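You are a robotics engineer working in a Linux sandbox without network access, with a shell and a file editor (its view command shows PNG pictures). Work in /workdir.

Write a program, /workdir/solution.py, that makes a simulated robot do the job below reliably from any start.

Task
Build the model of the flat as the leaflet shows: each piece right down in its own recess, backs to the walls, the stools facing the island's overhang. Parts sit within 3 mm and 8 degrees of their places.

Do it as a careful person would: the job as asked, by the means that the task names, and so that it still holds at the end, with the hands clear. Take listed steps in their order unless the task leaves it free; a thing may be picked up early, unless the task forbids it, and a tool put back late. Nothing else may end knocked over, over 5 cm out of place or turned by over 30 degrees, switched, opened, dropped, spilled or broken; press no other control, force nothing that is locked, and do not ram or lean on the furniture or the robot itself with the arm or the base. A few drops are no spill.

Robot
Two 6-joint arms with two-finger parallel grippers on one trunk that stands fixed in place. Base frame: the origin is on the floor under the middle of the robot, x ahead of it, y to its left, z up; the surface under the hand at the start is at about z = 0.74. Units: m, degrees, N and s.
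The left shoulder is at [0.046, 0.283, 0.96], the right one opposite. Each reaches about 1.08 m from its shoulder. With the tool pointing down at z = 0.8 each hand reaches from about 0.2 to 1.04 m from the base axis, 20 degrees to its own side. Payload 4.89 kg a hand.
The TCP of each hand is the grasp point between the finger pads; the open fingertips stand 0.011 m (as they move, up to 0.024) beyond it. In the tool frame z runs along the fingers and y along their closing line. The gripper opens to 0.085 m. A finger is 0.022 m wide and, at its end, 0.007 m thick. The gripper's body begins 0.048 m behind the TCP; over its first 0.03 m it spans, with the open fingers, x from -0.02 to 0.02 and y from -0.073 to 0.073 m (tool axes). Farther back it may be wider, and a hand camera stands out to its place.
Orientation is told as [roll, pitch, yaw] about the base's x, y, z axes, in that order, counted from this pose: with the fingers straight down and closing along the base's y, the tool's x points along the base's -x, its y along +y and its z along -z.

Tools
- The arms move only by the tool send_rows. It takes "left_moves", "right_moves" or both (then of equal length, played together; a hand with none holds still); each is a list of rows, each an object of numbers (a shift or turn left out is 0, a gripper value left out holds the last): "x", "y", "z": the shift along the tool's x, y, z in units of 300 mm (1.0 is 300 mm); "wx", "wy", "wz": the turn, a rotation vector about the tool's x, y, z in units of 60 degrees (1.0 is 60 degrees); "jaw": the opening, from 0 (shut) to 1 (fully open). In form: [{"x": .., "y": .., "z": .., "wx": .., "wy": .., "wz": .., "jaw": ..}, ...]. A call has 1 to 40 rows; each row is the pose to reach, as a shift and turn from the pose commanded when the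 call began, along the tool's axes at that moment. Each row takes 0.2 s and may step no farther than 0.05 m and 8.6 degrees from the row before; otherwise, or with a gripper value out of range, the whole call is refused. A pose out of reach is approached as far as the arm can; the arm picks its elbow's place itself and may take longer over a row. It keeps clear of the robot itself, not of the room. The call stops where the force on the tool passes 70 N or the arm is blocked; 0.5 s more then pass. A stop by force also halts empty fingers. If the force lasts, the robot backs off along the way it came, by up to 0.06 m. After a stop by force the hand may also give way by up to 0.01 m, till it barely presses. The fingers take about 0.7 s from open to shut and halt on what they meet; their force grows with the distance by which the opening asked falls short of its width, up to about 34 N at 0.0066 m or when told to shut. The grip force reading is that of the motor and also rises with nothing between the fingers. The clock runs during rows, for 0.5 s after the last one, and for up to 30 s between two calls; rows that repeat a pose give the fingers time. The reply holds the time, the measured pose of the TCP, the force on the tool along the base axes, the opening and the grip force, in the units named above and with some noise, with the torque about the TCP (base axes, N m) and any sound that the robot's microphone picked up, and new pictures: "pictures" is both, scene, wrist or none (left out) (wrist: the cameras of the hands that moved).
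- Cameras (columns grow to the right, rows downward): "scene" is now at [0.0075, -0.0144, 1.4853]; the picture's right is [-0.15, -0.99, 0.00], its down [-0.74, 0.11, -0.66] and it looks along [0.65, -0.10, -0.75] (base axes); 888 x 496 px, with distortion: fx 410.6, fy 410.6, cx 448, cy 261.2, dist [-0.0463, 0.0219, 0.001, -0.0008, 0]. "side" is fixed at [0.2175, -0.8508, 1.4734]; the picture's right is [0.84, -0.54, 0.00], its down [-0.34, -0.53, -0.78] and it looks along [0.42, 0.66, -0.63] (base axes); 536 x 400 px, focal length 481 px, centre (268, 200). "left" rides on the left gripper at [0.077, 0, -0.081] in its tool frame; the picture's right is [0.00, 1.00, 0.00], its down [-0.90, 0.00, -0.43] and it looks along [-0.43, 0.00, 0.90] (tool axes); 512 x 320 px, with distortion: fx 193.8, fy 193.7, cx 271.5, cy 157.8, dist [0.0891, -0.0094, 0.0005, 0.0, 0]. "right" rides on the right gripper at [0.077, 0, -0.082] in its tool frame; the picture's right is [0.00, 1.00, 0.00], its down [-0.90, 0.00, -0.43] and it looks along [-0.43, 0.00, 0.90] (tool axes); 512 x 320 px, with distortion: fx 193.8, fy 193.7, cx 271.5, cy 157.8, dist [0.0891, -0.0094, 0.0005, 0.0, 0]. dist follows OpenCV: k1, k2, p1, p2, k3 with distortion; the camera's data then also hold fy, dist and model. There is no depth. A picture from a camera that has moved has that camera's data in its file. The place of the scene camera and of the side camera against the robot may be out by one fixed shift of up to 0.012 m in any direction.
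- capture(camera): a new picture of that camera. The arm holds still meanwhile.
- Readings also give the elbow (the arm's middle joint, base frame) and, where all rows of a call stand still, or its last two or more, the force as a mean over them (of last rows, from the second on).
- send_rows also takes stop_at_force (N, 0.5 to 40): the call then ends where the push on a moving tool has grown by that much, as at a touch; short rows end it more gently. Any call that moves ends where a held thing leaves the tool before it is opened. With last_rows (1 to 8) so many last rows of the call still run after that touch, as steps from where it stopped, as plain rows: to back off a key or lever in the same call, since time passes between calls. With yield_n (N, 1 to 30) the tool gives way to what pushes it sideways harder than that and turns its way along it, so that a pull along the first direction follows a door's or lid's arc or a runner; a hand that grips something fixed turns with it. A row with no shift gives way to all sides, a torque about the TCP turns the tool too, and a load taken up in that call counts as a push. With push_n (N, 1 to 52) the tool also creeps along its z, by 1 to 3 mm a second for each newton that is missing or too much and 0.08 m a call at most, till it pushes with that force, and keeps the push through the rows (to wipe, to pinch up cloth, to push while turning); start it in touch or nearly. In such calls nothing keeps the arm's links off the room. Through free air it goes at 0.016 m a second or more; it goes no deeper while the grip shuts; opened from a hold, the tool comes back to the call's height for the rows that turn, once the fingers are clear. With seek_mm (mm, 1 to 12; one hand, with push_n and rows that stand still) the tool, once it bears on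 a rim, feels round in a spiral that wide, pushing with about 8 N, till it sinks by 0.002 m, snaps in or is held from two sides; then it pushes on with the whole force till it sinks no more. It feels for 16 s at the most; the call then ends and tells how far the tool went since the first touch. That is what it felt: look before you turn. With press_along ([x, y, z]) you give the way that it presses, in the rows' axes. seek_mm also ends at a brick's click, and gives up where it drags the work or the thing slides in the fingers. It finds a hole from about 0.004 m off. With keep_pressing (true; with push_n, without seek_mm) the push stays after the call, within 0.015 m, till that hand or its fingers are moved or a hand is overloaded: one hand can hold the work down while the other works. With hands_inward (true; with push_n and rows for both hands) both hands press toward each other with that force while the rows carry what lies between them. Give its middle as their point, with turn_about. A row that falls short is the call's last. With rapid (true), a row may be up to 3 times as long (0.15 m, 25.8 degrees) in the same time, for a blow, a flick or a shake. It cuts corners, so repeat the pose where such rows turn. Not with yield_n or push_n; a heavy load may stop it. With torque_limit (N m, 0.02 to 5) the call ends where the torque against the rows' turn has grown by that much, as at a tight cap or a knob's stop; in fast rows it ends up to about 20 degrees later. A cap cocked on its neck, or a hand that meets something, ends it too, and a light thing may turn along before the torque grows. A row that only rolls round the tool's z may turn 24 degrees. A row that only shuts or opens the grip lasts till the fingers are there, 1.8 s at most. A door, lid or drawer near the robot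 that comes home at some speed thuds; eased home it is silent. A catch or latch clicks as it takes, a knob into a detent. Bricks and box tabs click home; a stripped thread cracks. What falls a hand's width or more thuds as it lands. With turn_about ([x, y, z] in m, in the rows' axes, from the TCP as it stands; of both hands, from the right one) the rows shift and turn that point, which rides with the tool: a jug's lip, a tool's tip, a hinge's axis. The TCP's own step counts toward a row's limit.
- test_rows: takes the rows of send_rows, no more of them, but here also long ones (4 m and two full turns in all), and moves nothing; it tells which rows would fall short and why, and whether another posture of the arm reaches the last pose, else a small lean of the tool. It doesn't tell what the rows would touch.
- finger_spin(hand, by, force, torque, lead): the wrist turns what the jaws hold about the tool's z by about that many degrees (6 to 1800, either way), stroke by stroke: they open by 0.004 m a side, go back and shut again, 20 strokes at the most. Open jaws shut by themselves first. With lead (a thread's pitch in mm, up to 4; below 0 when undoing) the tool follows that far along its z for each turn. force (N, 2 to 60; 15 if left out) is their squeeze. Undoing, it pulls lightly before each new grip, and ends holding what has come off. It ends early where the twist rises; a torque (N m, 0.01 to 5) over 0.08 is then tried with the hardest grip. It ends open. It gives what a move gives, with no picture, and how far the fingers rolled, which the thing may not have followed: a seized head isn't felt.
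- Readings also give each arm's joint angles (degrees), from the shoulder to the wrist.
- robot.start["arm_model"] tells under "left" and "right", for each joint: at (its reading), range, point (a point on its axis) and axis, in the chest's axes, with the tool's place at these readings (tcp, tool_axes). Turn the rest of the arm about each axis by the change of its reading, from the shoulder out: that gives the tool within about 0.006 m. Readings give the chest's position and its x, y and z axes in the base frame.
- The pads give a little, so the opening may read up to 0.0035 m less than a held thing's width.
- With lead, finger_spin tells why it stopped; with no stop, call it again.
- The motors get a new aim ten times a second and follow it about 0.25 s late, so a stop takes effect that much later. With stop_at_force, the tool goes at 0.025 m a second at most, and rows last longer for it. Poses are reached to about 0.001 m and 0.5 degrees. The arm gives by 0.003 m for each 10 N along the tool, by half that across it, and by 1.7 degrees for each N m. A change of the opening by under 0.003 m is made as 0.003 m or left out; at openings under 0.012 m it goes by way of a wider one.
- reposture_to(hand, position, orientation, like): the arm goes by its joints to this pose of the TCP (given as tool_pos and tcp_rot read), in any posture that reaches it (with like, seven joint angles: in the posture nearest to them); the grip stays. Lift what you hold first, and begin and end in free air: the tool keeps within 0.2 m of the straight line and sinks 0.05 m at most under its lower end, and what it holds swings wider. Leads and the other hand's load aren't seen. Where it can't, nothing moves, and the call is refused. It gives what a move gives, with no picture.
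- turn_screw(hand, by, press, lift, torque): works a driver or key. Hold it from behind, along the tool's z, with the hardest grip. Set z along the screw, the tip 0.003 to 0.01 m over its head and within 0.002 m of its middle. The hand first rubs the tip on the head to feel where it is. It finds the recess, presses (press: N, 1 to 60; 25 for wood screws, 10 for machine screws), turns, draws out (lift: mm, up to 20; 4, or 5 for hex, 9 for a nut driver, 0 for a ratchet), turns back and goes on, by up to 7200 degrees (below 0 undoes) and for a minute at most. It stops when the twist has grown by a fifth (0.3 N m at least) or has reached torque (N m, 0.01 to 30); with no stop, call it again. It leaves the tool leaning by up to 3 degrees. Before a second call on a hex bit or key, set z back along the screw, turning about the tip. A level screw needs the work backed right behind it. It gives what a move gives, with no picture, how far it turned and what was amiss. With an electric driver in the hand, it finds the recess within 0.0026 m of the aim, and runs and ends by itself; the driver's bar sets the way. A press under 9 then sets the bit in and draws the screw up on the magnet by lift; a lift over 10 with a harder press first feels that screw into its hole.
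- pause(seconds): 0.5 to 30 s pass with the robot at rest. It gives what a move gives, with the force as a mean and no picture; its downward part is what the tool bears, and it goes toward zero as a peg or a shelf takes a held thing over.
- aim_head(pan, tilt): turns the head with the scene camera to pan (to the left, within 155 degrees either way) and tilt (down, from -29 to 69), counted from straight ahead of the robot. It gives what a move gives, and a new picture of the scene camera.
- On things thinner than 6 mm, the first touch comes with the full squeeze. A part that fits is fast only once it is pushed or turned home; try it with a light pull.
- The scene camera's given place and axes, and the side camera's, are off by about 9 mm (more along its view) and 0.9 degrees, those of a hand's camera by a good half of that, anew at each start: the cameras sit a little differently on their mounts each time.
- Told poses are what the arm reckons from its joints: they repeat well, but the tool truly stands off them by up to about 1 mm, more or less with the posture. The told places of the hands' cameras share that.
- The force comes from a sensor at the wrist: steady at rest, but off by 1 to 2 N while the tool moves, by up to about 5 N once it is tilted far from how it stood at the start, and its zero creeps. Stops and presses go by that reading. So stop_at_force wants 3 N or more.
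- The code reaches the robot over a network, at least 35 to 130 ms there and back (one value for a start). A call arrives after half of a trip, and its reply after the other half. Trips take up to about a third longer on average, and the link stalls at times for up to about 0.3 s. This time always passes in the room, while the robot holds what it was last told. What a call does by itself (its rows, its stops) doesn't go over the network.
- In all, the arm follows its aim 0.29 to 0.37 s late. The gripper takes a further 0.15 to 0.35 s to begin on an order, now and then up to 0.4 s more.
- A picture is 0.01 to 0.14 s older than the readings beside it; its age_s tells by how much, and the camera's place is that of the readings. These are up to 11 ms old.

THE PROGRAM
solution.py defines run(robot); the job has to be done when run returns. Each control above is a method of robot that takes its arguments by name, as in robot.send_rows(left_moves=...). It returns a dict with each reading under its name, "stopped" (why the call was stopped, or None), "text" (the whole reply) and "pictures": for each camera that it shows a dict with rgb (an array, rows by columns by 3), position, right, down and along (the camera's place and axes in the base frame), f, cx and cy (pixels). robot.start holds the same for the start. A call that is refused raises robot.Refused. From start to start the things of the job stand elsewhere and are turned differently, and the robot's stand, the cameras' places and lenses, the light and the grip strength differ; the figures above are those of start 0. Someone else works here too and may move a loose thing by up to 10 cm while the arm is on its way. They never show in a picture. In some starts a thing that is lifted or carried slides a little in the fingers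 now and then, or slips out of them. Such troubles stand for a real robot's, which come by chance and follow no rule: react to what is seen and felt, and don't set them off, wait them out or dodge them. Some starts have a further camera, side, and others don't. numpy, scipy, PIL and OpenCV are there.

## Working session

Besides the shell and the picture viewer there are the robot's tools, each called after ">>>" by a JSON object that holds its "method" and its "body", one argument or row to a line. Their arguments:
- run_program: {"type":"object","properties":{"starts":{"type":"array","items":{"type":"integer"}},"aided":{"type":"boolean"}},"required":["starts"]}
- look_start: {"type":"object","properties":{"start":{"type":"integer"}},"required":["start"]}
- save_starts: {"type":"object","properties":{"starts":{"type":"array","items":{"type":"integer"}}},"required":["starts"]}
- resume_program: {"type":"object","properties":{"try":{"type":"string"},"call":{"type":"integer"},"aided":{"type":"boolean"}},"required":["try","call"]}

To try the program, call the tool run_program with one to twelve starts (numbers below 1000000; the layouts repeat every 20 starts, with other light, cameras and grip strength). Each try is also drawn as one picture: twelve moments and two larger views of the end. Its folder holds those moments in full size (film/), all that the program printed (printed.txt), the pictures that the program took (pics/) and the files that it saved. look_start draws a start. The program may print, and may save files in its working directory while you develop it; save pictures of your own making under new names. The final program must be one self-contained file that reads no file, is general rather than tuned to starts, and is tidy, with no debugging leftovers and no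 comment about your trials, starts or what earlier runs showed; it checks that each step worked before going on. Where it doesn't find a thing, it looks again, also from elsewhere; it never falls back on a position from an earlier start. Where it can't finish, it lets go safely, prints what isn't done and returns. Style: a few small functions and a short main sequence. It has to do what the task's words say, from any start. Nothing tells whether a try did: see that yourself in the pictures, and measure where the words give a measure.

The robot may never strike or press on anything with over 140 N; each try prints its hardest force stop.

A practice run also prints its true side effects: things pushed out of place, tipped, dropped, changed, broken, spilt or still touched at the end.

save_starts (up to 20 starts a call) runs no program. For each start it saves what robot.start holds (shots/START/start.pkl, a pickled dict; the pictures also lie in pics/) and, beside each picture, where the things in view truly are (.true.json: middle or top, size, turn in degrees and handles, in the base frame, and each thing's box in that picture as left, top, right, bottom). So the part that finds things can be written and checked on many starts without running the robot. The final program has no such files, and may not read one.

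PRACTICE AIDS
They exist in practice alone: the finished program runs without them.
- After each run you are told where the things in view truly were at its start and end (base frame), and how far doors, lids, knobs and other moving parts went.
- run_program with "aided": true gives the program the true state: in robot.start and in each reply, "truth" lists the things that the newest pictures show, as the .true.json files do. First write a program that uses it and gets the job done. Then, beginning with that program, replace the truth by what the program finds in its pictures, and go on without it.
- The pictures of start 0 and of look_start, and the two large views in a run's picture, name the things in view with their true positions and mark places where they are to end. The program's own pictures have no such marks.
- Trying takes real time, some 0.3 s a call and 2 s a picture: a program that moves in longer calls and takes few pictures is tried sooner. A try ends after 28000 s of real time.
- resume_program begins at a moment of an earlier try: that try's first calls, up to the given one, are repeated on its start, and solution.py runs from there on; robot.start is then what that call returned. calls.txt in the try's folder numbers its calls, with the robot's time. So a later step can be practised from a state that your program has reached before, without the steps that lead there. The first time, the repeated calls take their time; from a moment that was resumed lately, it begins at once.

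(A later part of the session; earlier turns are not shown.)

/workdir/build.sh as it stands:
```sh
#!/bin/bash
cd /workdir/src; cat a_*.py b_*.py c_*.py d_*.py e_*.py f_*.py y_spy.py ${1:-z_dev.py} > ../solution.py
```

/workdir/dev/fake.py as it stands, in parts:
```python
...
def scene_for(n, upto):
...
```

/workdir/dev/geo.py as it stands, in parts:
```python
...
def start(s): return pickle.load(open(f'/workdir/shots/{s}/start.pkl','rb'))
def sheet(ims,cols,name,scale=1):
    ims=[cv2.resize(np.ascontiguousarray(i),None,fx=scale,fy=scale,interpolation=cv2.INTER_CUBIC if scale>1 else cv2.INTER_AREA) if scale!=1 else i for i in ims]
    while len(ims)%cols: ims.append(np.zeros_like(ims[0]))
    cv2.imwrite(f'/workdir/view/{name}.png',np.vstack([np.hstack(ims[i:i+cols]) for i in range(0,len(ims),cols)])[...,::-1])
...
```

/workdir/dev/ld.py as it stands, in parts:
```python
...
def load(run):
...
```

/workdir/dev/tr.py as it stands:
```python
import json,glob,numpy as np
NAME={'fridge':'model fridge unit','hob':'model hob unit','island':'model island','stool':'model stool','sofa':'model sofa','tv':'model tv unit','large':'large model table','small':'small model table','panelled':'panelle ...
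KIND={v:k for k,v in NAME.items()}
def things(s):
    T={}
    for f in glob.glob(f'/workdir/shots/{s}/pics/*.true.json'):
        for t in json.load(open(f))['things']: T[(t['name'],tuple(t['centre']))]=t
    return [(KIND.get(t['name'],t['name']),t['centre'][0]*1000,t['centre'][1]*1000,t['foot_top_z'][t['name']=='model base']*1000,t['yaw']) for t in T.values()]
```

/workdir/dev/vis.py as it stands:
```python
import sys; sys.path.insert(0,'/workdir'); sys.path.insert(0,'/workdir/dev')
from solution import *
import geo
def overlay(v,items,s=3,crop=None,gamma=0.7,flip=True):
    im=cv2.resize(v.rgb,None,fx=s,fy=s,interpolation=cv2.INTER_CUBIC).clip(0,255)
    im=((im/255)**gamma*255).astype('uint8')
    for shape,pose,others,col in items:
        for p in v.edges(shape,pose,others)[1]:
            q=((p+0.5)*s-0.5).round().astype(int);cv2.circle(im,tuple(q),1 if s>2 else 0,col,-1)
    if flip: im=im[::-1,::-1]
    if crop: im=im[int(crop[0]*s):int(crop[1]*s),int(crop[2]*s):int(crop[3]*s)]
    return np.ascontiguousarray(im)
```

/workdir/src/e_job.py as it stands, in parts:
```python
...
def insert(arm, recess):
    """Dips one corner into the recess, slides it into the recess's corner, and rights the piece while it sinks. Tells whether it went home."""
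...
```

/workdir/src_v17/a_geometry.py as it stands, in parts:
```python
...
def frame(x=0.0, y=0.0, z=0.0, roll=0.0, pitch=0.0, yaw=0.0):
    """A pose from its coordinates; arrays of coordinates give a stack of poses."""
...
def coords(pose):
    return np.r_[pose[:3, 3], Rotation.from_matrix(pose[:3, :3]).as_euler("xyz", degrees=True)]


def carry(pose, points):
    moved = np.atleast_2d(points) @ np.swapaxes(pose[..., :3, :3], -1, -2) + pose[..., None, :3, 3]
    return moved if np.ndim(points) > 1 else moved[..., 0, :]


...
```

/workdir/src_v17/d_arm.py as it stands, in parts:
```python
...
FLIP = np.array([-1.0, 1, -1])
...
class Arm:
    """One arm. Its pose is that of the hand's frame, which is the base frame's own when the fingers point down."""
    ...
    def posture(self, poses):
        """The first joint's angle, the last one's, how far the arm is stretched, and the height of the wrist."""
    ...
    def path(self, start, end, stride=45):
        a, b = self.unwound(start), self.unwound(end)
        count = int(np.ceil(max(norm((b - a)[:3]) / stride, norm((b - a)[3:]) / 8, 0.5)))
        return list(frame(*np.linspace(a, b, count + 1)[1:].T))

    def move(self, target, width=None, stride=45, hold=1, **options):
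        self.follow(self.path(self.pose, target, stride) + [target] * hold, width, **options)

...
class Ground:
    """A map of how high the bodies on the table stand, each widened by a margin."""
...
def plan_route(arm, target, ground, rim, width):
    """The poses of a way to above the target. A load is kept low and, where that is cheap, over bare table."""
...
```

View /workdir/runs/019_start27/film.png

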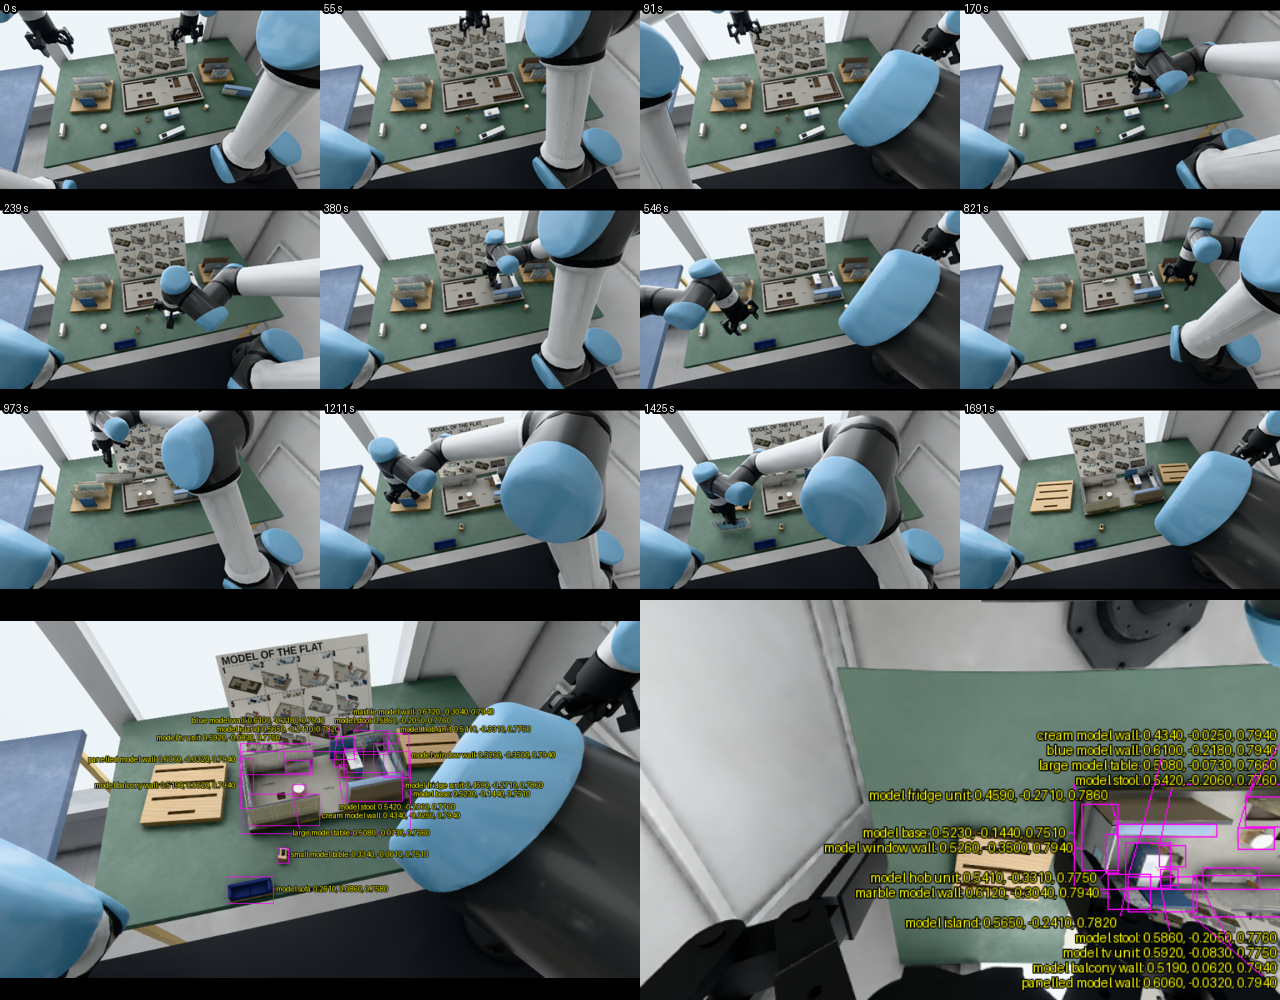

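```bash
cd /workdir; dev/nt 019_start27 915 1115; python - <<'E'
import sys; sys.path.insert(0,'dev')
from ld import *
L,view,E,B=load('019_start27')
last=None
for i,e in enumerate(L):
    for t in e['truth'] or []:
        if 'small' in t['name']:
            c=np.round(np.array(t['centre'])*1000)
            if last is None or np.abs(c-last).max()>2: print(i,e['state']['time'],c,t.get('tilt')); last=c
E
```

```text
p117  915.8 locate large table [518.9 -72.2 754. -0. 0. -90.9] m0.93 a0.73 g0.62
p117  915.8 truth [0.9 0.8 0.5] yaw 0 tilt 0 0
p117  915.8 seat [0.7 0.4 0.4]
p117  915.8 seat [0.7 0.4 0.4]
p117  915.8 RESULT large table True
p119  925.3 locate panelled wall [661.3 228. 752. 0. 0. -98. ] m0.88 a0.94 g0.74
p119  925.3 truth [1.3 1. 0. ] yaw 0 tilt 0 0
p119  925.3 seat [264.2 49.4 1.7]
p119  925.3 grip panelled wall right [ 51. -0. -84.7 0. 0. -180. ] 22.0
p120  932.2 track [ 0.3 -0. -0. 0.2 0. -0. ] m0.95 a0.92
p120  938.0 shut 8.1 [ 0.2 -0.5 0.1]
p121  938.0 gripped [ 50.7 -0.2 -84.8 0.2 -0. -179.9] [-0.3 -0.2 -0. ] 1.46
p121  943.9 DROP panelled wall [651.9 99. 778.9 0.5 0.2 -95.9] 11 29
p121  945.3 TROUBLE panelled wall: dropped
p123  953.8 locate panelled wall [650.8 110. 758.2 -0.9 -10.3 86.3] m0.93 a0.92 g0.60
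p123  953.8 truth [0.7 0.9 0.6] yaw -180 tilt 10 10
p123  953.8 seat [146.7 33.6 22.2]
p123  953.8 base [ 531.2 -143.9 -91. ] 0.92
p123  953.8 seat [146.9 33.5 22.2]
p125  963.6 locate panelled wall [650.8 109.7 758.2 -0.9 -10.3 86.2] m0.93 a0.90 g0.60
p125  963.6 truth [0.7 0.6 0.5] yaw -180 tilt 10 10
p125  963.6 seat [146.7 33.5 22.3]
p125  963.6 base [ 531.2 -144.1 -91. ] 0.94
p125  963.6 seat [146.9 33.6 22.3]
p125  963.6 turn panelled wall right 5.47 hand [649.9 106.3 797.3 -0.9 -4. 86.1] to [393.7 137.5 779.1 0. 6.3 83.4] 8.0 12
p125  981.8 shut 8.1 [-0.2 -0.3 0.5]
p125  991.3 short: at [396.5 138.9 809.2 -0.9 5.8 83. ] end [393.5 137.3 796. -0.1 6.4 83.2] [48.7, 36.5, 0.0, 92.1, 124.3, 94.0, -34.3] time: 991.3 left_t
p125  991.3 TROUBLE panelled wall: the right arm fell short
p125  993.8 short: at [393.6 138.3 812.6 0.2 6.4 83.3] end [396.5 138.9 825.2 -0.9 5.8 83. ] [48.6, 36.3, 0.0, 91.5, 122.3, 93.5, -34.5] time: 993.8 left_t
p125  995.1 stop stopped in row 4 (right hand): force [-0.1, 1.0, 1.4]
p127 1006.1 grey 0.47
p127 1006.1 locate panelled wall [393.6 139.4 740. -0. 0. 83.1] m0.93 a0.94 g0.84
p127 1006.1 truth [0.6 1.4 0.1] yaw -180 tilt 0 0
p127 1006.1 seat [170.9 238.9 13.7]
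p127 1006.1 seat [170.9 238.9 13.7]
p129 1016.9 grey 0.48
p129 1016.9 locate panelled wall [393.6 139.4 740. -0. -0. 83.1] m0.93 a0.94 g0.84
p129 1016.9 truth [0.6 1.4 0.1] yaw -180 tilt 0 0
p129 1016.9 seat [170.9 238.9 13.7]
p129 1016.9 seat [170.9 238.9 13.7]
p129 1016.9 turn panelled wall right 5.49 hand [393.1 135.7 782.5 0. -1.6 -96.9] to [365.6 241.9 782.5 0. -1.6 -88.2] 8.0 12
p129 1037.2 shut 8.1 [ 0.3 -0.7 -0.4]
p129 1046.8 stop stopped in row 14 (right hand): force [-0.6, 0.8, 1.5]
p129 1046.8 set down [366.3 246.2 739.9 -0.5 0. 91.9]
p131 1062.8 grey 0.46
p131 1062.8 locate panelled wall [366.2 246.4 740. -0. -0. 91.5] m0.97 a0.86 g0.91
p131 1062.8 truth [1.2 1.4 0.1] yaw 179 tilt 0 0
p131 1062.8 seat [276.7 262.4 13.7]
p131 1062.8 seat [276.7 262.4 13.7]
p131 1062.8 grip panelled wall right [ 51. -0. -84.7 0. 0. -180. ] 22.0
p132 1070.5 track [ 0.2 -0.6 -0. -0.2 0. 0.1] m0.95 a0.96
p132 1076.0 shut 8.1 [-0.1 -0.4 -0.3]
p133 1076.0 gripped [ 50.5 -0.2 -85.5 -0. -0. 179.8] [-0.7 -0.2 0. ] 1.42
p134 1088.1 held [-0.1 -0.1 0.7 -0.1 -0.6 -0.2] 0.95
p134 1088.1 base [ 523.1 -142.5 -89. ] 0.88
p135 1092.5 held [-0.1 -0.1 0.5 -0.1 -0.5 -0.2] 1.51
p135 1092.5 base [ 523. -142.7 -88.9] 0.96
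p135 1096.1 stop stopped in row 12 (right hand): force [-0.3, 0.7, 0.7]
p135 1096.1 touch -0.4 -1.0
p135 1101.6 stop stopped in row 7 (right hand): force [0.2, 0.4, 1.0]
p135 1101.6 down -8.1
p137 1112.3 locate panelled wall [607.1 -30.3 754. 0. 0. -89.2] m0.96 a0.89 g0.36
p137 1112.3 truth [1.1 0.7 0.1] yaw 0 tilt 0 0
p137 1112.3 seat [0.3 0.6 0.4]
p137 1112.3 seat [0.3 0.6 0.4]
p137 1112.3 RESULT panelled wall True
0 5.8 [ 374. -355.  754.] 0
106 842.8 [518. -23. 788.] 1
108 861.5 [517. -24. 768.] 0
126 1001.6 [334.  -1. 751.] 90
```

```bash
cd /workdir; cat > dev/hist.py <<'E'
# history of true places: dev/go RUN word… < dev/hist.py
L,view,E,B=load(sys.argv[1])
for word in sys.argv[2:]:
    last={}
    for i,e in enumerate(L):
        for t in e['truth'] or []:
            if word in t['name']:
                c=np.round(np.array(t['centre'])*1000)
                if t['name'] not in last or np.abs(c-last[t['name']]).max()>1.5: print(t['name'],i,round(e['state']['time']),c,t['yaw'],t.get('tilt')); last[t['name']]=c
E
dev/go 019_start23 sofa base < dev/hist.py; dev/nt 019_start23 | grep -i "sofa\|RESULT\|DROP\|TROUBLE"| cut -c1-150; dev/go 019_start26 tv base < dev/hist.py; dev/nt 019_start26 | grep -i "tv\|RESULT\|DROP\|TROUBLE"| cut -c1-150
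```

```text
model sofa 0 5 [466. -22. 758.] -112.0 0
model sofa 84 580 [ 576. -190.  780.] 105.0 16
model sofa 88 630 [500. -16. 758.] 133.0 0
model sofa 92 652 [ 585. -208.  792.] 89.0 1
model sofa 93 654 [ 584. -208.  794.] 89.0 1
model sofa 94 671 [ 584. -209.  772.] 89.0 0
model sofa 252 1915 [ 587. -209.  776.] 90.0 17
model base 0 5 [ 645. -306.  751.] -91.0 0
p23  101.3 found sofa [ 467. -19. -112.] 3378 0.75
p31  175.9 RESULT fridge unit True
p39  230.2 RESULT hob unit True
p47  280.8 RESULT island True
p55  333.4 RESULT stool True
p59  358.3 DROP stool [ 566.1 -273.5 774.1 0.4 0.1 35.7] 7 18
p59  359.6 TROUBLE stool: dropped
p67  436.8 DROP stool [ 591.3 -313.1 774.5 -0.1 0.2 -12.6] 6 14
p67  438.2 TROUBLE stool: dropped
p79  545.7 RESULT stool True
p81  555.5 locate sofa [ 467.1 -20.7 740. 0. 0. -111.9] m0.81 a0.84 g0.81
p81  555.5 grip sofa right [ -0. -0. -35.7 0. 0. -180. ] 46.0
p83  574.8 DROP sofa [ 584.7 -206.5 775.1 0. -0.1 90.5] 19 23
p83  575.9 TROUBLE sofa: dropped
p85  584.8 locate sofa [ 572.2 -188.6 763.3 15.3 -6.5 105.5] m0.86 a0.78 g0.78
p87  595.3 locate sofa [ 571.9 -188.7 763.1 15.9 -6.1 105.4] m0.85 a0.75 g0.78
p87  595.3 turn sofa right 5.31 hand [ 581.1 -188.5 794.7 -15.9 5.6 -74.5] to [499.3 -14.2 772.9 0. -0.5 -46.9] 32.0 12
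p89  634.2 locate sofa [501. -14.9 740.1 0. -0. 133.3] m0.87 a0.83 g0.87
p89  634.2 grip sofa right [ -0. -0. -35.7 0. 0. -180. ] 46.0
p95  675.7 locate sofa [ 586.4 -207.6 754. -0. -0. 89.1] m0.87 a0.81 g0.84
p95  675.7 RESULT sofa True
p103  729.8 RESULT tv unit True
p107  756.3 DROP small table [ 632.5 -183.4 799.9 -0.5 0.1 -91. ] 10 13
p107  757.4 TROUBLE small table: dropped
p119  861.4 RESULT small table True
p127  910.2 RESULT large table True
p131  939.2 DROP panelled wall [ 733.5 -195.1 812.7 -0.2 -0. -90.8] 26 30
p131  940.5 TROUBLE panelled wall: dropped
p137 1114.5 DROP panelled wall [ 547.4 38.2 815.2 -0. 33.1 -103.9] 10 19
p137 1115.5 TROUBLE panelled wall: dropped
p147 1179.8 RESULT panelled wall True
p151 1208.2 DROP marble wall [ 683.4 -616.4 779. -0.3 -0. -90.8] 3 23
p151 1209.5 TROUBLE marble wall: dropped
p161 1272.5 RESULT marble wall True
p165 1303.3 DROP blue wall [630.6 -78.9 779.5 0.1 -0.1 -40.8] 27 65
p165 1304.4 TROUBLE blue wall: dropped
p183 1445.3 RESULT blue wall True
p193 1507.2 RESULT window wall True
p197 1533.7 DROP balcony wall [707.1 -0.4 779.4 -0.4 -0.1 30.1] 9 29
p197 1535.0 TROUBLE balcony wall: dropped
p205 1582.6 DROP balcony wall [662.8 -76.2 778.3 0.1 -0. 6.9] 11 20
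p205 1583.9 TROUBLE balcony wall: dropped
p223 1722.5 RESULT balcony wall True
p227 1752.8 DROP brown wall [ 498.6 -583.4 756.2 0. 0.3 88.8] 30 52
p227 1754.1 TROUBLE brown wall: dropped
p241 1839.8 RESULT brown wall True
p245 1873.9 DROP cream wall [ 561.9 -181.8 850.6 -0. -0.4 89. ] 45 48
p245 1875.2 TROUBLE cream wall: dropped
p257 1947.4 RESULT cream wall True
model tv unit 0 5 [548. 342. 761.] -147.0 0
model tv unit 88 558 [644. 171. 761.] -120.0 0
model tv unit 94 592 [741. -34. 796.] -88.0 1
model tv unit 95 595 [739. -36. 797.] -88.0 0
model tv unit 96 611 [740. -35. 775.] -87.0 0
model tv unit 156 1136 [729. -36. 772.] -87.0 64
model tv unit 170 1376 [730. -36. 774.] -87.0 50
model base 0 5 [673. -99. 751.] -87.0 0
p23  98.8 found tv unit [ 548. 342. -146.] 2090 0.78
p27  147.2 DROP fridge unit [ 556.9 -354.3 774.7 0.3 0.3 70.9] 12 23
p27  148.5 TROUBLE fridge unit: dropped
p37  207.5 RESULT fridge unit True
p45  262.2 RESULT hob unit True
p53  317.3 RESULT island True
p61  372.2 RESULT stool True
p65  402.8 DROP stool [ 692.8 -159.8 789.4 -0.2 -0.1 2.7] 15 16
p65  404.3 TROUBLE stool: dropped
p75  468.1 RESULT stool True
p83  518.3 RESULT sofa True
p85  527.1 locate tv unit [ 547.6 342.7 740. -0. 0. -146.9] m0.88 a0.84 g0.81
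p85  527.1 grip tv unit left [ -0. -0. -36.7 0. 0. -180. ] 30.0
p87  551.8 DROP tv unit [ 663.4 131.8 775.4 -0.2 0.1 -113.2] 12 25
p87  553.1 TROUBLE tv unit: dropped
p89  562.0 locate tv unit [ 644.5 170.5 740. -0. 0. -119.9] m0.83 a0.82 g0.76
p91  571.7 locate tv unit [ 644.6 170.6 740. -0. 0. -119.8] m0.85 a0.86 g0.79
p91  571.7 grip tv unit left [ 0. 0. -36.7 0. 0. 0. ] 30.0
p97  615.4 locate tv unit [740.4 -35.6 754. -0. -0. -87.1] m0.92 a0.90 g0.60
p97  615.4 RESULT tv unit True
p105  668.1 RESULT small table True
p113  717.1 RESULT large table True
p121  773.4 RESULT panelled wall True
p125  809.2 DROP marble wall [ 697.7 -329.7 813.1 -0.2 0. -86.9] 16 30
p125  810.5 TROUBLE marble wall: dropped
p137  918.4 RESULT marble wall True
p145 1013.0 DROP blue wall [ 699.7 -67.4 779.4 0. 0. -113.4] 39 57
p145 1014.3 TROUBLE blue wall: dropped
p149 1068.5 TROUBLE blue wall: it slipped out of the fingers
p155 1131.2 TROUBLE panelled wall: it slipped out of the fingers
p159 1183.8 TROUBLE panelled wall: it slipped out of the fingers
p189 1541.6 RESULT blue wall True
p199 1606.9 RESULT window wall True
p209 1677.9 RESULT balcony wall True
p219 1758.2 RESULT brown wall True
p223 1789.0 DROP cream wall [717.9 265.3 779.5 -0.4 0.1 113.1] 2 53
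p223 1790.4 TROUBLE cream wall: dropped
p239 2028.1 TROUBLE cream wall: it slipped out of the fingers
p261 2299.9 RESULT cream wall True
```

```bash
cd /workdir; grep -n "" runs/019_start27/calls.txt | awk -F'[ :]+' '{print}' | grep -E " (96[0-9]|97[0-9]|98[0-9]|99[0-9])\.[0-9]" | cut -c1-260 | head -30; ls runs/019_start27/film; cat dev/fake.py
```

```text
373:373 963.6 s send_rows
374:374 963.7 s capture
375:375 972.6 s send_rows
376:376 973.5 s send_rows
377:377 977.7 s send_rows
378:378 980.4 s send_rows
379:379 981.8 s send_rows
380:380 983.1 s send_rows
381:381 991.3 s send_rows
382:382 993.8 s send_rows
383:383 995.1 s send_rows
384:384 996.2 s send_rows
385:385 997.8 s send_rows
386:386 999.1 s send_rows
00_0s.png
01_55s.png
02_91s.png
03_170s.png
04_239s.png
05_380s.png
06_546s.png
07_821s.png
08_973s.png
09_1211s.png
10_1425s.png
11_1691s.png
from ld import *
import solution, tr
class Fake:
    class Refused(Exception): pass
    def __init__(s, n):
        s.start=geo.start(n); s.state=dict(s.start); s.rows=0; s.scene=None; s.want=0
    def send_rows(s, **k):
        side='left' if 'left_moves' in k else 'right'; rows=k[side+'_moves']; arm=s.scene.arms[side=='right']
        assert 1<=len(rows)<=40
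        P=frame(*1000*np.array(s.state[side+'_tool_pos']),*s.state[side+'_tcp_rot']); prev=np.eye(4)
        for r in rows:
            T=np.eye(4); T[:3,3]=FLIP*300*np.array([r['x'],r['y'],r['z']]); T[:3,:3]=Rotation.from_rotvec(FLIP*60*np.array([r['wx'],r['wy'],r['wz']]),degrees=True).as_matrix()
            d=inv(prev)@T; prev=T
            if norm(d[:3,3])>50 or np.degrees(Rotation.from_matrix(d[:3,:3]).magnitude())>8.6: raise s.Refused(f'step {norm(d[:3,3]):.0f} {np.degrees(Rotation.from_matrix(d[:3,:3]).magnitude()):.1f}')
            o=arm.overreach(P@T)
            if o>8: s.over.append((side,round(float(o)),coords(P@T).round()))
        s.rows+=len(rows); c=coords(P@T); s.state[side+'_tool_pos']=c[:3]/1000; s.state[side+'_tcp_rot']=c[3:]
        if 'jaw' in rows[-1]: s.state[side+'_gripper_width']=max(rows[-1]['jaw']*0.085, s.want/1000)
        return dict(s.state,stopped=None)
def scene_for(n, upto):
    r=Fake(n); sc=Scene(r); r.scene=sc; r.over=[]; T=tr.things(n); D={}
    for k,x,y,z,yaw in T: D.setdefault(k,[]).append(frame(x,y,z,0,0,yaw))
    sc.base=D['base'][0]; sc.leaflet=sc.base@frame(0,125,-22,62)
    sc.rim=carry(sc.base,np.array([[-650,-310,-22],[650,-310,-22],[650,300,-22],[-650,300,-22.]]))
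    R=list(RACKS)
    if 'cream' in D: sc.racks.append((R[0],D['cream'][0]@frame(y=25,z=-12)))
    if 'window' in D: sc.racks.append((R[1],D['window'][0]@frame(z=-12)))
    for i,p in enumerate(sc.pieces):
        k=p.kind.split()[0]; p.pose=D[k].pop() if D.get(k) else None
        if i<upto: p.placed=True; p.pose=sc.seat(p)
    return r,sc
_g=solution.grasp
def grasp(arm,piece,held,width): arm.robot.want=width; _g(arm,piece,held,width); arm.robot.want=0
solution.grasp=grasp
```

```bash
cd /workdir; dev/go <<'E'
L,view,E,B=load('019_start27')
for i in range(116,129):
    e=L[i]
    print(i,round(e['state']['time']),[(t['name'][:12],np.round(np.array(t['centre'])*1000),t['yaw'],t.get('tilt')) for t in e['truth'] if 'small' in t['name'] or 'base' in t['name'] or 'large' in t['name']])
ims=[overlay(view(i),[],1) for i in (124,125,126,127)]
geo.sheet(ims,2,'a')
E
```

```text
116 911 [('model base', array([ 531., -146.,  751.]), -91.0, 0), ('large model ', array([518., -73., 766.]), -91.0, 0), ('small model ', array([517., -24., 768.]), -179.0, 0)]
117 916 [('model base', array([ 531., -146.,  751.]), -91.0, 0), ('large model ', array([518., -73., 766.]), -91.0, 0), ('small model ', array([517., -24., 768.]), -179.0, 0)]
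118 921 [('model base', array([ 531., -146.,  751.]), -91.0, 0), ('large model ', array([518., -73., 766.]), -91.0, 0), ('small model ', array([517., -24., 768.]), -179.0, 0)]
119 925 [('model base', array([ 531., -146.,  751.]), -91.0, 0), ('large model ', array([518., -73., 766.]), -91.0, 0), ('small model ', array([517., -24., 768.]), -179.0, 0)]
120 932 [('model base', array([ 531., -146.,  751.]), -91.0, 0), ('large model ', array([518., -73., 766.]), -91.0, 0), ('small model ', array([517., -24., 768.]), -179.0, 0)]
121 938 [('model base', array([ 531., -146.,  751.]), -91.0, 0), ('large model ', array([518., -73., 766.]), -91.0, 0), ('small model ', array([517., -24., 768.]), -179.0, 0)]
122 949 [('model base', array([ 531., -146.,  751.]), -91.0, 0), ('large model ', array([518., -73., 766.]), -91.0, 0), ('small model ', array([517., -24., 768.]), -179.0, 0)]
123 954 [('model base', array([ 531., -146.,  751.]), -91.0, 0), ('large model ', array([518., -73., 766.]), -91.0, 0), ('small model ', array([517., -24., 768.]), -179.0, 0)]
124 959 [('model base', array([ 531., -146.,  751.]), -91.0, 0), ('large model ', array([518., -73., 766.]), -91.0, 0), ('small model ', array([517., -24., 768.]), -179.0, 0)]
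125 964 [('model base', array([ 531., -146.,  751.]), -91.0, 0), ('large model ', array([518., -73., 766.]), -91.0, 0), ('small model ', array([517., -24., 768.]), -179.0, 0)]
126 1002 [('model base', array([ 523., -144.,  751.]), -89.0, 0), ('large model ', array([508., -73., 766.]), -89.0, 0), ('small model ', array([334.,  -1., 751.]), -108.0, 90)]
127 1006 [('model base', array([ 523., -144.,  751.]), -89.0, 0), ('large model ', array([508., -73., 766.]), -89.0, 0), ('small model ', array([334.,  -1., 751.]), -108.0, 90)]
128 1012 [('model base', array([ 523., -144.,  751.]), -89.0, 0), ('large model ', array([508., -73., 766.]), -89.0, 0), ('small model ', array([334.,  -1., 751.]), -108.0, 90)]
```

```bash
cd /workdir; dev/go <<'E'
from fake import *
L,view,E,B=load('019_start27')
e=[e for e in E if e['pics'][1]==125][0]
r,sc=scene_for(7,9)
arm=sc.arms[1]
p=sc.pieces[9]; p.pose=e['pose']
hand=frame(649.9,106.3,797.3,-0.9,-4,86.1)
arm.piece=p; arm.held=inv(hand)@p.pose; arm.pose=frame(z=16)@hand; arm.width=8.1
ground=Ground(e['others'],8)
target=frame(393.7,137.5,779.1,0,6.3,83.4)
print(e['others'][-1][1][:3,3], coords(p.pose))
for k in range(2):
    poses=plan_route(arm,target,ground,sc.rim,8.1)
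    print(len(poses))
    for q in poses[::2]:
        w=q@arm.held; ends=carry(w,np.array([[-99.,0,0],[99,0,0]]))
        print(coords(q).round(),ends.round().ravel(), np.round(arm.posture(q)))
E
```

```text
[ 531.2 -143.9  761.7] [650.8 109.7 758.2  -0.9 -10.3  86.2]
38
[650. 106. 835.  -1.  -4.  86.] [644.  13. 778. 657. 207. 814.] [  31.   55.  674. 1071.]
[638.  92. 835.  -1.  -3.  86.] [632.  -3. 779. 646. 192. 812.] [  31.   55.  657. 1071.]
[626.  77. 834.  -1.  -3.  86.] [620. -18. 779. 634. 177. 810.] [  30.   55.  640. 1071.]
[614.  61. 850.  -1.  -2.  86.] [607. -34. 796. 622. 161. 826.] [  30.   56.  626. 1089.]
[608.  53. 874.  -1.  -2.  86.] [601. -42. 820. 616. 153. 849.] [  30.   56.  622. 1113.]
[596.  39. 874.  -1.  -1.  85.] [589. -57. 821. 604. 138. 848.] [  29.   56.  606. 1113.]
[590.  31. 850.  -1.  -1.  85.] [582. -66. 798. 598. 130. 823.] [  29.   56.  592. 1090.]
[576.  20. 830.  -1.  -0.  85.] [569. -77. 778. 585. 119. 802.] [  29.   56.  573. 1070.]
[560.  29. 845.  -1.  -0.  85.] [552. -69. 795. 568. 127. 817.] [  31.   55.  570. 1086.]
[542.  38. 846.  -1.   0.  85.] [534. -60. 797. 550. 136. 817.] [  32.   53.  565. 1088.]
[524.  47. 847.  -0.   1.  85.] [516. -51. 798. 533. 145. 817.] [  34.   51.  561. 1089.]
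[507.  56. 846.  -0.   1.  85.] [498. -43. 798. 516. 154. 816.] [  35.   49.  557. 1089.]
[489.  65. 826.  -0.   2.  85.] [480. -34. 778. 498. 163. 795.] [  37.   48.  549. 1069.]
[471.  74. 825.  -0.   2.  85.] [462. -25. 778. 480. 172. 793.] [  39.   46.  546. 1069.]
[454.  83. 824.  -0.   3.  85.] [445. -17. 778. 464. 180. 792.] [  41.   44.  544. 1069.]
[437.  93. 824.  -0.   3.  84.] [427.  -7. 779. 446. 190. 790.] [  43.   42.  544. 1069.]
[423. 107. 822.  -0.   4.  84.] [413.   7. 779. 433. 203. 787.] [  44.   40.  552. 1069.]
[410. 120. 798.  -0.   5.  84.] [399.  19. 757. 421. 216. 761.] [  46.   37.  556. 1046.]
[397. 134. 797.  -0.   6.  83.] [385.  33. 757. 408. 229. 758.] [  48.   35.  565. 1046.]
38
[650. 106. 835.  -1.  -4.  86.] [644.  13. 778. 657. 207. 814.] [  31.   55.  674. 1071.]
[632. 113. 835.  -1.  -4.  86.] [626.  19. 778. 639. 213. 813.] [  32.   54.  665. 1071.]
[622. 116. 879.  -1.  -4.  86.] [617.  22. 823. 630. 217. 857.] [  33.   53.  670. 1115.]
[604. 123. 885.  -1.  -3.  86.] [598.  29. 829. 611. 223. 862.] [  34.   52.  664. 1122.]
[586. 130. 885.  -1.  -3.  86.] [580.  35. 830. 593. 230. 861.] [  36.   50.  657. 1122.]
[566. 137. 887.  -1.  -3.  86.] [560.  42. 832. 573. 237. 863.] [  37.   49.  651. 1125.]
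[547. 144. 887.  -1.  -2.  86.] [541.  48. 833. 554. 244. 862.] [  38.   48.  645. 1125.]
[529. 150. 887.  -1.  -2.  86.] [523.  55. 833. 536. 250. 862.] [  40.   46.  639. 1125.]
[511. 157. 881.  -1.  -2.  86.] [505.  61. 828. 518. 257. 855.] [  41.   45.  633. 1120.]
[491. 164. 882.  -1.  -1.  86.] [485.  68. 830. 498. 264. 856.] [  43.   43.  628. 1122.]
[478. 169. 865.  -1.  -1.  86.] [472.  72. 813. 485. 268. 838.] [  44.   42.  621. 1105.]
[472. 171. 830.  -1.  -1.  86.] [466.  74. 778. 479. 270. 804.] [  44.   42.  613. 1070.]
[454. 178. 830.  -1.  -1.  86.] [448.  81. 778. 461. 277. 803.] [  46.   40.  609. 1070.]
[441. 189. 829.  -0.   1.  85.] [432.  91. 780. 450. 288. 799.] [  48.   37.  619. 1072.]
[437. 197. 805.  -0.   2.  84.] [426.  98. 758. 447. 294. 772.] [  49.   35.  625. 1049.]
[426. 188. 801.  -0.   4.  83.] [415.  88. 757. 438. 285. 767.] [  49.   34.  617. 1047.]
[416. 172. 799.  -0.   4.  83.] [405.  71. 757. 427. 268. 763.] [  49.   35.  601. 1047.]
[405. 155. 798.  -0.   5.  83.] [394.  54. 757. 416. 251. 760.] [  49.   35.  585. 1046.]
[395. 139. 796.  -0.   6.  83.] [383.  38. 757. 406. 234. 757.] [  49.   35.  569. 1046.]
```

```bash
cd /workdir; cp solution.py /tmp/solution_keep.py; cat > solution.py <<'E'
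def run(robot):
    s = robot.start
    print({k: s[k] for k in s if k.startswith('right') or k in ('stopped',)})
    print(s['text'][:600])
    r = robot.pause(seconds=1)
    print({k: r[k] for k in r if k.startswith('right')})
    for cam in ('right', 'scene'):
        r = robot.capture(camera=cam)
        print([(t['name'], t['centre'], t.get('tilt')) for t in r.get('truth', []) if 'small' in t['name'] or 'panelled' in t['name']])
E
ls runs/019_start27/ >/dev/null
```

```text
(no output)
```

>>> {"method": "resume_program", "body": {
  "try": "019_start27",
  "call": 381,
  "aided": true
}}

```text
start 27: the program ran to its end; ended at 993 s after 3 calls; force stops 0; side effects: fm long wall is still touched; picture: runs/020_start27/film.png
truly, at the start (base frame, m): model base middle [0.531, -0.146, 0.751], turned -91.0 degrees; model hob unit middle [0.265, -0.138, 0.761], turned -79.0 degrees; model fridge unit middle [0.429, -0.554, 0.772], turned 67.0 degrees; model island middle [0.372, -0.163, 0.768], turned -87.0 degrees; model stool middle [0.373, -0.041, 0.762], turned -25.0 degrees; model stool middle [0.322, 0.022, 0.762], turned -136.0 degrees; model tv unit middle [0.399, 0.384, 0.761], turned 0.0 degrees; model sofa middle [0.261, 0.086, 0.758], turned -90.0 degrees; large model table middle [0.373, 0.181, 0.752], turned -93.0 degrees; small model table middle [0.374, -0.355, 0.754], turned 104.0 degrees; model balcony wall middle [0.611, 0.234, 0.792], turned -98.0 degrees; model window wall middle [0.603, -0.507, 0.792], turned -98.0 degrees; panelled model wall middle [0.66, 0.227, 0.792], turned -98.0 degrees; blue model wall middle [0.512, 0.247, 0.792], turned -98.0 degrees; marble model wall middle [0.553, -0.5, 0.792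], turned -98.0 degrees; cream model wall middle [0.561, 0.24, 0.792], turned -98.0 degrees
truly, at the end (base frame, m): model base middle [0.523, -0.144, 0.751], turned -89.0 degrees; model hob unit middle [0.541, -0.331, 0.775], turned -179.0 degrees; model fridge unit middle [0.459, -0.271, 0.786], turned 91.0 degrees; model island middle [0.565, -0.241, 0.782], turned 1.0 degrees; model stool middle [0.542, -0.206, 0.776], turned 0.0 degrees; model stool middle [0.586, -0.205, 0.776], turned 1.0 degrees; model tv unit middle [0.592, -0.083, 0.775], turned -89.0 degrees; model sofa middle [0.261, 0.086, 0.758], turned -90.0 degrees; large model table middle [0.508, -0.073, 0.766], turned -89.0 degrees; small model table middle [0.334, -0.001, 0.751], turned -108.0 degrees; model balcony wall middle [0.611, 0.234, 0.792], turned -98.0 degrees; model window wall middle [0.603, -0.507, 0.792], turned -98.0 degrees; panelled model wall middle [0.396, 0.139, 0.78], turned -97.0 degrees; blue model wall middle [0.512, 0.247, 0.792], turned -98.0 degrees; marble model wall middle [0.553, -0.5, 0.792], turned -98.0 degrees; cream model wall middle [0.561, 0.24, 0.792], turned -98.0 degrees
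{'stopped': None, 'right_tool_pos': [0.3955, 0.1384, 0.8094], 'right_tcp_rot': [-0.9, 5.8, 83.0], 'right_ft_force': [4.9, -3.5, 25.2], 'right_mean force': [4.83, -4.29, 25.06], 'right_torque': [0.01, -0.27, -0.1], 'right_gripper_width': 0.0081, 'right_grip_force': 36.4, 'right_joint angles': [48.7, 36.5, 0.0, 92.1, 124.3, 94.0, -34.3], 'right_elbow': [0.2219, -0.226, 1.3019], "right joints allow a turn about the tool's z of": [210.0, -140.0]}
time: 991.3
left_tool_pos: [0.3304, 0.5596, 1.0595]
left_tcp_rot: [0.0, -0.2, 0.0]
left_ft_force: [-0.3, 0.2, 0.1]
left_mean force: [-0.36, 0.41, 0.07]
left_torque: [-0.04, -0.04, 0.0]
left_gripper_width: 0.0852
left_grip_force: 0.1
left_joint angles: [-53.5, -30.9, 0.0, 124.3, 93.5, 89.9, -53.5]
left_elbow: [-0.0639, 0.24, 1.3251]
right_tool_pos: [0.3955, 0.1384, 0.8094]
right_tcp_rot: [-0.9, 5.8, 83.0]
right_ft_force: [4.9, -3.5, 25.2]
right_mean force: [4.83, -4.29, 25.06]
right_torque: [0.01, -0.27, -0.1]
right_gripper_width: 0.0081
right_grip_force: 36.4
right_joint angles: [48.7, 36.5, 0
{'right_tool_pos': [0.3953, 0.1387, 0.8094], 'right_tcp_rot': [-0.8, 5.8, 83.1], 'right_ft_force': [4.6, -2.5, 25.2], 'right_mean force': [4.64, -2.99, 25.03], 'right_torque': [0.0, -0.2, -0.09], 'right_gripper_width': 0.0081, 'right_grip_force': 36.8, 'right_joint angles': [48.7, 36.5, 0.0, 92.0, 124.2, 93.9, -34.3], 'right_elbow': [0.2219, -0.226, 1.3019]}
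[('small model table', [0.334, -0.001, 0.751], 90), ('panelled model wall', [0.396, 0.139, 0.78], 1)]
[('small model table', [0.334, -0.001, 0.751], 90), ('panelled model wall', [0.396, 0.139, 0.78], 1)]
```

```bash
cd /workdir; cp /tmp/solution_keep.py solution.py; cat src/z_probe.py; ls runs | head -80 | tr '\n' ' '; dev/go <<'E'
import tr
for n in range(20):
    T=[t for t in tr.things(n)]
    T.sort(key=lambda t:t[1])
    s=geo.start(n)
    print(n,[(k,int(x),int(y),int(yaw)) for k,x,y,z,yaw in T[:3]], s['chest position'][2], [(int(x),int(y)) for k,x,y,z,yaw in T if k=='base'])
E
```

```text
def rows_for(arm, poses):
    steps = inv(arm.pose) @ np.array(poses)
    values = np.c_[FLIP * steps[:, :3, 3] / 300, FLIP * Rotation.from_matrix(steps[:, :3, :3]).as_rotvec(degrees=True) / 60]
    return [dict(zip(("x", "y", "z", "wx", "wy", "wz"), row)) for row in values.tolist()]
def run(robot):
    arms = [Arm(robot, 'left'), Arm(robot, 'right')]
    out = []
    for arm in arms:
        arm.move(frame(330, 560 * arm.sign, 1060), hold=0)
    for arm in arms[::-1]:
        arm.move(frame(560, 200 * arm.sign, 950), hold=0)
        for x in (340, 400, 460, 520, 600, 700, 800):
            for z in (780, 900, 1050):
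                for pitch, yaw in ((0, 0), (0, 90), (40, 0), (-40, 0), (40, 90), (-40, 90)):
                    if z == 1050 and pitch: continue
                    poses = [frame(x, arm.sign * y, z, 0, pitch, -arm.sign * yaw) for y in range(200, -560, -20)]
                    try: r = robot.test_rows(**{arm.side + '_moves': rows_for(arm, poses)})
                    except robot.Refused as e: r = {'text': 'REFUSED ' + str(e)}
                    out.append((arm.side, x, z, pitch, yaw, poses, {k: v for k, v in r.items() if k not in ('pictures', 'truth')}))
        arm.move(frame(330, 560 * arm.sign, 1060), hold=0)
    pickle.dump(out, open('probe.pkl', 'wb'))
    print(out[0][-1]['text'][:900])
002_start13 003_start0 004_start0 005_start0 006_start13 007_start17 008_start3 009_start0 010_start0 011_start0 012_start0 013_start0 013_start5 014_start1 014_start2 014_start4 014_start5 014_start6 014_start7 014_start8 014_start9 015_start1 015_start4 016_start0 016_start10 016_start11 016_start2 016_start3 016_start5 016_start6 016_start7 017_start0 018_start12 018_start14 018_start15 018_start16 018_start18 018_start19 018_start21 018_start24 018_start26 018_start27 019_start12 019_start14 019_start18 019_start23 019_start26 019_start27 019_start31 019_start33 019_start35 020_start27 0 [('hob', 433, -194, -102), ('stool', 435, 32, 142), ('large', 437, -53, 134)] 0.9599 [(665, -151)]
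1 [('stool', 429, 77, 160), ('stool', 442, -102, 54), ('island', 455, -199, -83)] 0.9601 [(680, -103)]
2 [('sofa', 399, 75, -36), ('small', 412, -150, 129), ('hob', 422, -343, 125)] 0.9599 [(644, -149)]
3 [('small', 435, -112, -30), ('stool', 441, -266, 175), ('sofa', 466, -22, -112)] 0.9599 [(645, -306)]
4 [('small', 418, -54, 107), ('hob', 462, -363, -177), ('stool', 467, -155, -114)] 0.9601 [(679, -244)]
5 [('large', 379, -28, -60), ('island', 397, -315, 119), ('fridge', 425, -644, -54)] 0.9599 [(624, -309)]
6 [('large', 448, 34, 117), ('stool', 468, -38, -88), ('hob', 489, -321, -75)] 0.9601 [(673, -99)]
7 [('sofa', 261, 86, -90), ('hob', 265, -137, -79), ('stool', 322, 22, -136)] 0.96 [(531, -146)]
8 [('small', 387, -238, -105), ('large', 413, -26, -69), ('stool', 433, -208, -84)] 0.96 [(609, -246)]
9 [('sofa', 350, 119, 68), ('hob', 367, -585, -73), ('island', 373, -96, 60)] 0.9598 [(549, -153)]
10 [('hob', 438, -401, -80), ('large', 459, 215, 91), ('island', 461, -164, -143)] 0.9599 [(667, -158)]
11 [('small', 379, -284, -148), ('sofa', 408, -106, 43), ('hob', 422, -475, -170)] 0.9601 [(623, -291)]
12 [('large', 325, -231, 120), ('fridge', 329, -417, -75), ('island', 356, -93, -115)] 0.96 [(565, -159)]
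13 [('sofa', 338, 310, -53), ('hob', 342, -242, 109), ('island', 363, -83, 99)] 0.9599 [(563, -89)]
14 [('stool', 325, -78, 27), ('sofa', 382, 192, 29), ('island', 383, -173, -12)] 0.9599 [(572, -146)]
15 [('small', 442, -112, 168), ('tv', 448, 73, 92), ('island', 454, -301, -64)] 0.96 [(663, -199)]
16 [('island', 301, -112, -48), ('large', 343, 238, -156), ('hob', 349, -447, 63)] 0.9601 [(551, -93)]
17 [('stool', 437, -61, 81), ('small', 447, 299, -177), ('hob', 456, -478, 91)] 0.9599 [(695, -90)]
18 [('island', 414, -163, 12), ('stool', 435, 9, 70), ('tv', 444, 65, -17)] 0.9601 [(618, -141)]
19 [('small', 329, -152, -97), ('stool', 341, -64, 145), ('hob', 346, -551, -81)] 0.96 [(560, -145)]
```

```bash
cd /workdir; python - <<'E'
import pickle
out=pickle.load(open('runs/017_start0/probe.pkl','rb'))
print(out[0][-1].keys()); 
for k in (0,1,6,13): print(out[k][:5], out[k][-1]['text'][:900],'\n')
E
```

```text
dict_keys(['stopped', 'text', 'right hand would fall short'])
('right', 340, 780, 0, 0) right hand would fall short: row 35, 36, 37, 38 (row 35: joint 3 at its end (1 is at the shoulder); short by 0.018 m and 0.0 degrees; no clear posture reaches the last pose from here) 

('right', 340, 780, 0, 90) right hand would fall short: row 35, 36, 37, 38 (row 35: joint 3 at its end (1 is at the shoulder); short by 0.018 m and 0.0 degrees; no clear posture reaches the last pose from here) 

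('right', 340, 900, 0, 0) right hand would fall short: row 34, 35, 36, 37, 38 (row 34: joint 3 at its end (1 is at the shoulder); short by 0.017 m and 0.0 degrees; no clear posture reaches the last pose from here) 

('right', 340, 1050, 0, 90) right hand would fall short: row 31, 32, 33, 34, 35, 36, 37, 38 (row 31: joint 3 at its end (1 is at the shoulder); short by 0.009 m and 0.0 degrees; no clear posture reaches the last pose from here) 
```

```bash
cd /workdir; cat > src/z_probe.py <<'E'
def rows_for(arm, poses):
    steps = inv(arm.pose) @ np.array(poses)
    values = np.c_[FLIP * steps[:, :3, 3] / 300, FLIP * Rotation.from_matrix(steps[:, :3, :3]).as_rotvec(degrees=True) / 60]
    return [dict(zip(("x", "y", "z", "wx", "wy", "wz"), row)) for row in values.tolist()]
def run(robot):
    arms = [Arm(robot, 'left'), Arm(robot, 'right')]
    out = []
    for arm in arms:
        arm.move(frame(330, 560 * arm.sign, 1060), hold=0)
    for arm in arms[::-1]:
        for yaw in (0, 45, 90, 135, 180, -45, -90, -135) if arm.sign < 0 else (0, 90, -90):
            arm.move(frame(500, 150 * arm.sign, 1150), hold=0)
            arm.move(frame(500, 150 * arm.sign, 1150, 0, 0, -arm.sign * yaw), hold=0)
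            for y in (450, 300, 200, 100, 0, -100, -200):
                for z in (775, 905, 1050):
                    poses = [frame(x, arm.sign * y, z, 0, 0, -arm.sign * yaw) for x in range(400, 110, -10)]
                    try: r = robot.test_rows(**{arm.side + '_moves': rows_for(arm, poses)})
                    except robot.Refused as e: r = {'text': 'REFUSED ' + str(e)}
                    out.append((arm.side, y, z, yaw, poses, {k: v for k, v in r.items() if k not in ('pictures', 'truth')}))
        arm.move(frame(330, 560 * arm.sign, 1060), hold=0)
    pickle.dump(out, open('probe.pkl', 'wb'))
    print(out[0][-1]['text'][:900])
E
./build.sh z_probe.py
```

```text
(no output)
```

>>> {"method": "run_program", "body": {
  "starts": [7],
  "aided": true
}}

```text
start 7: the program ran to its end; ended at 89 s after 259 calls; force stops 0; side effects: none; picture: runs/021_start7/film.png
truly, at the start (base frame, m): model base middle [0.531, -0.146, 0.751], turned -91.0 degrees; model hob unit middle [0.265, -0.137, 0.761], turned -79.0 degrees; model fridge unit middle [0.429, -0.554, 0.772], turned 67.0 degrees; model island middle [0.372, -0.163, 0.768], turned -87.0 degrees; model stool middle [0.373, -0.041, 0.762], turned -25.0 degrees; model stool middle [0.322, 0.022, 0.762], turned -136.0 degrees; model tv unit middle [0.399, 0.384, 0.761], turned 0.0 degrees; model sofa middle [0.261, 0.086, 0.758], turned -90.0 degrees; large model table middle [0.373, 0.181, 0.752], turned -93.0 degrees; small model table middle [0.374, -0.355, 0.754], turned 104.0 degrees; model balcony wall middle [0.611, 0.234, 0.792], turned -98.0 degrees; model window wall middle [0.603, -0.507, 0.792], turned -98.0 degrees; panelled model wall middle [0.66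, 0.227, 0.792], turned -98.0 degrees; blue model wall middle [0.511, 0.247, 0.792], turned -98.0 degrees; marble model wall middle [0.553, -0.5, 0.792], turned -98.0 degrees; cream model wall middle [0.561, 0.24, 0.792], turned -98.0 degrees
truly, at the end (base frame, m): model base middle [0.531, -0.146, 0.751], turned -91.0 degrees; model hob unit middle [0.265, -0.137, 0.761], turned -79.0 degrees; model fridge unit middle [0.429, -0.554, 0.772], turned 67.0 degrees; model island middle [0.372, -0.163, 0.768], turned -87.0 degrees; model stool middle [0.373, -0.041, 0.762], turned -25.0 degrees; model stool middle [0.322, 0.022, 0.762], turned -136.0 degrees; model tv unit middle [0.399, 0.384, 0.761], turned 0.0 degrees; model sofa middle [0.261, 0.086, 0.758], turned -90.0 degrees; large model table middle [0.373, 0.181, 0.752], turned -93.0 degrees; small model table middle [0.374, -0.355, 0.754], turned 104.0 degrees; model balcony wall middle [0.611, 0.234, 0.792], turned -98.0 degrees; model window wall middle [0.603, -0.507, 0.792], turned -98.0 degrees; panelled model wall middle [0.66, 0.227, 0.792], turned -98.0 degrees; blue model wall middle [0.511, 0.247, 0.792], turned -98.0 degrees; marble model wall middle [0.553, -0.5, 0.792], turned -98.0 degrees; cream model wall middle [0.561, 0.24, 0.792], turned -98.0 degrees
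right hand would fall short: row 9, 10, 11, 12, 13, 14, 15, 16, 17, 18, 19, 20, 21, 22, 23, 24, 25, 26, 27, 28, 29 (row 9: the arm would meet the robot's body; short by 0.012 m and 0.0 degrees; no clear posture reaches the last pose from here)
```

```bash
cd /workdir; python - <<'E'
import pickle,re,collections
out=pickle.load(open('runs/021_start7/probe.pkl','rb'))
T=collections.defaultdict(list)
for side,y,z,yaw,poses,r in out:
    m=re.search(r'\(row (\d+): ([^;]*);',r['text'])
    T[side,yaw,z].append(f"{400-10*(int(m[1])-1):4d}{m[2][:22].replace('the arm would meet the','B').replace('joint ','J')[:2]}" if m else '  ok  ')
print('y:              ',*(f'{y:6d}' for y in (450,300,200,100,0,-100,-200)))
for k,v in T.items(): print(f'{k[0]:5s} {k[1]:4d} {k[2]:5d}',*v)
print(collections.Counter(re.search(r'\(row (\d+): ([^;]*);',o[-1]['text'])[2] for o in out if 'row' in o[-1]['text'] and '(row' in o[-1]['text']))
E
```

```text
y:                  450    300    200    100      0   -100   -200
right    0   775  320B  300B  210B  170B  170B  170B  200B
right    0   905  250B  230B   ok     ok     ok     ok    230B
right    0  1050  250B   ok     ok     ok     ok    170B  230B
right   45   775  320B  300B  210B  200B  200B  200B  200B
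right   45   905  260B  210B   ok     ok     ok     ok    250B
right   45  1050  250B  140B   ok     ok     ok    170B  220B
right   90   775  320B  300B  210B  210B  210B  210B  210B
right   90   905  250B  230B   ok     ok     ok     ok    220B
right   90  1050  250B  150B   ok     ok     ok    170B  220B
right  135   775  320B  300B  210B  200B  200B  200B  200B
right  135   905  290J6  200B   ok     ok     ok     ok    230B
right  135  1050  290J6   ok     ok     ok     ok    170B  220B
right  180   775  400J6  400J6  210B  170B  170B  170B  200B
right  180   905  400J6  400J6   ok     ok     ok     ok    230B
right  180  1050  400J6  400J6   ok     ok     ok    170B  220B
right  -45   775  320B  300B  210B  200B  200B  200B  200B
right  -45   905  270B  210B   ok     ok     ok     ok    290B
right  -45  1050  250B   ok     ok     ok     ok    170B  220B
right  -90   775  320B  300B  210B  210B  210B  210B  210B
right  -90   905  250B  230B   ok     ok     ok     ok    240B
right  -90  1050  250B  150B   ok     ok     ok    170B  220B
right -135   775  320B  300B  210B  210J6  330J6  400J6  400J6
right -135   905  260B  210B   ok    210J6  330J6  400J6  400J6
right -135  1050  260B  150B   ok    210J6  330J6  400J6  400J6
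left     0   775  320B  300B  210B  170B  170B  170B  200B
left     0   905  250B  230B   ok     ok     ok     ok    230B
left     0  1050  250B  120B   ok     ok     ok    170B  230B
left    90   775  320B  300B  210B  210B  210B  210B  210B
left    90   905  250B  230B   ok     ok     ok     ok    220B
left    90  1050  250B  150B   ok     ok     ok    170B  220B
left   -90   775  320B  300B  210B  210B  210B  210B  210B
left   -90   905  250B  230B   ok     ok     ok     ok    240B
left   -90  1050  250B  150B   ok     ok     ok    170B  230B
Counter({"the arm would meet the robot's body": 100, 'the arm would meet the other arm': 36, 'joint 6 at its end (1 is at the shoulder)': 20})
```

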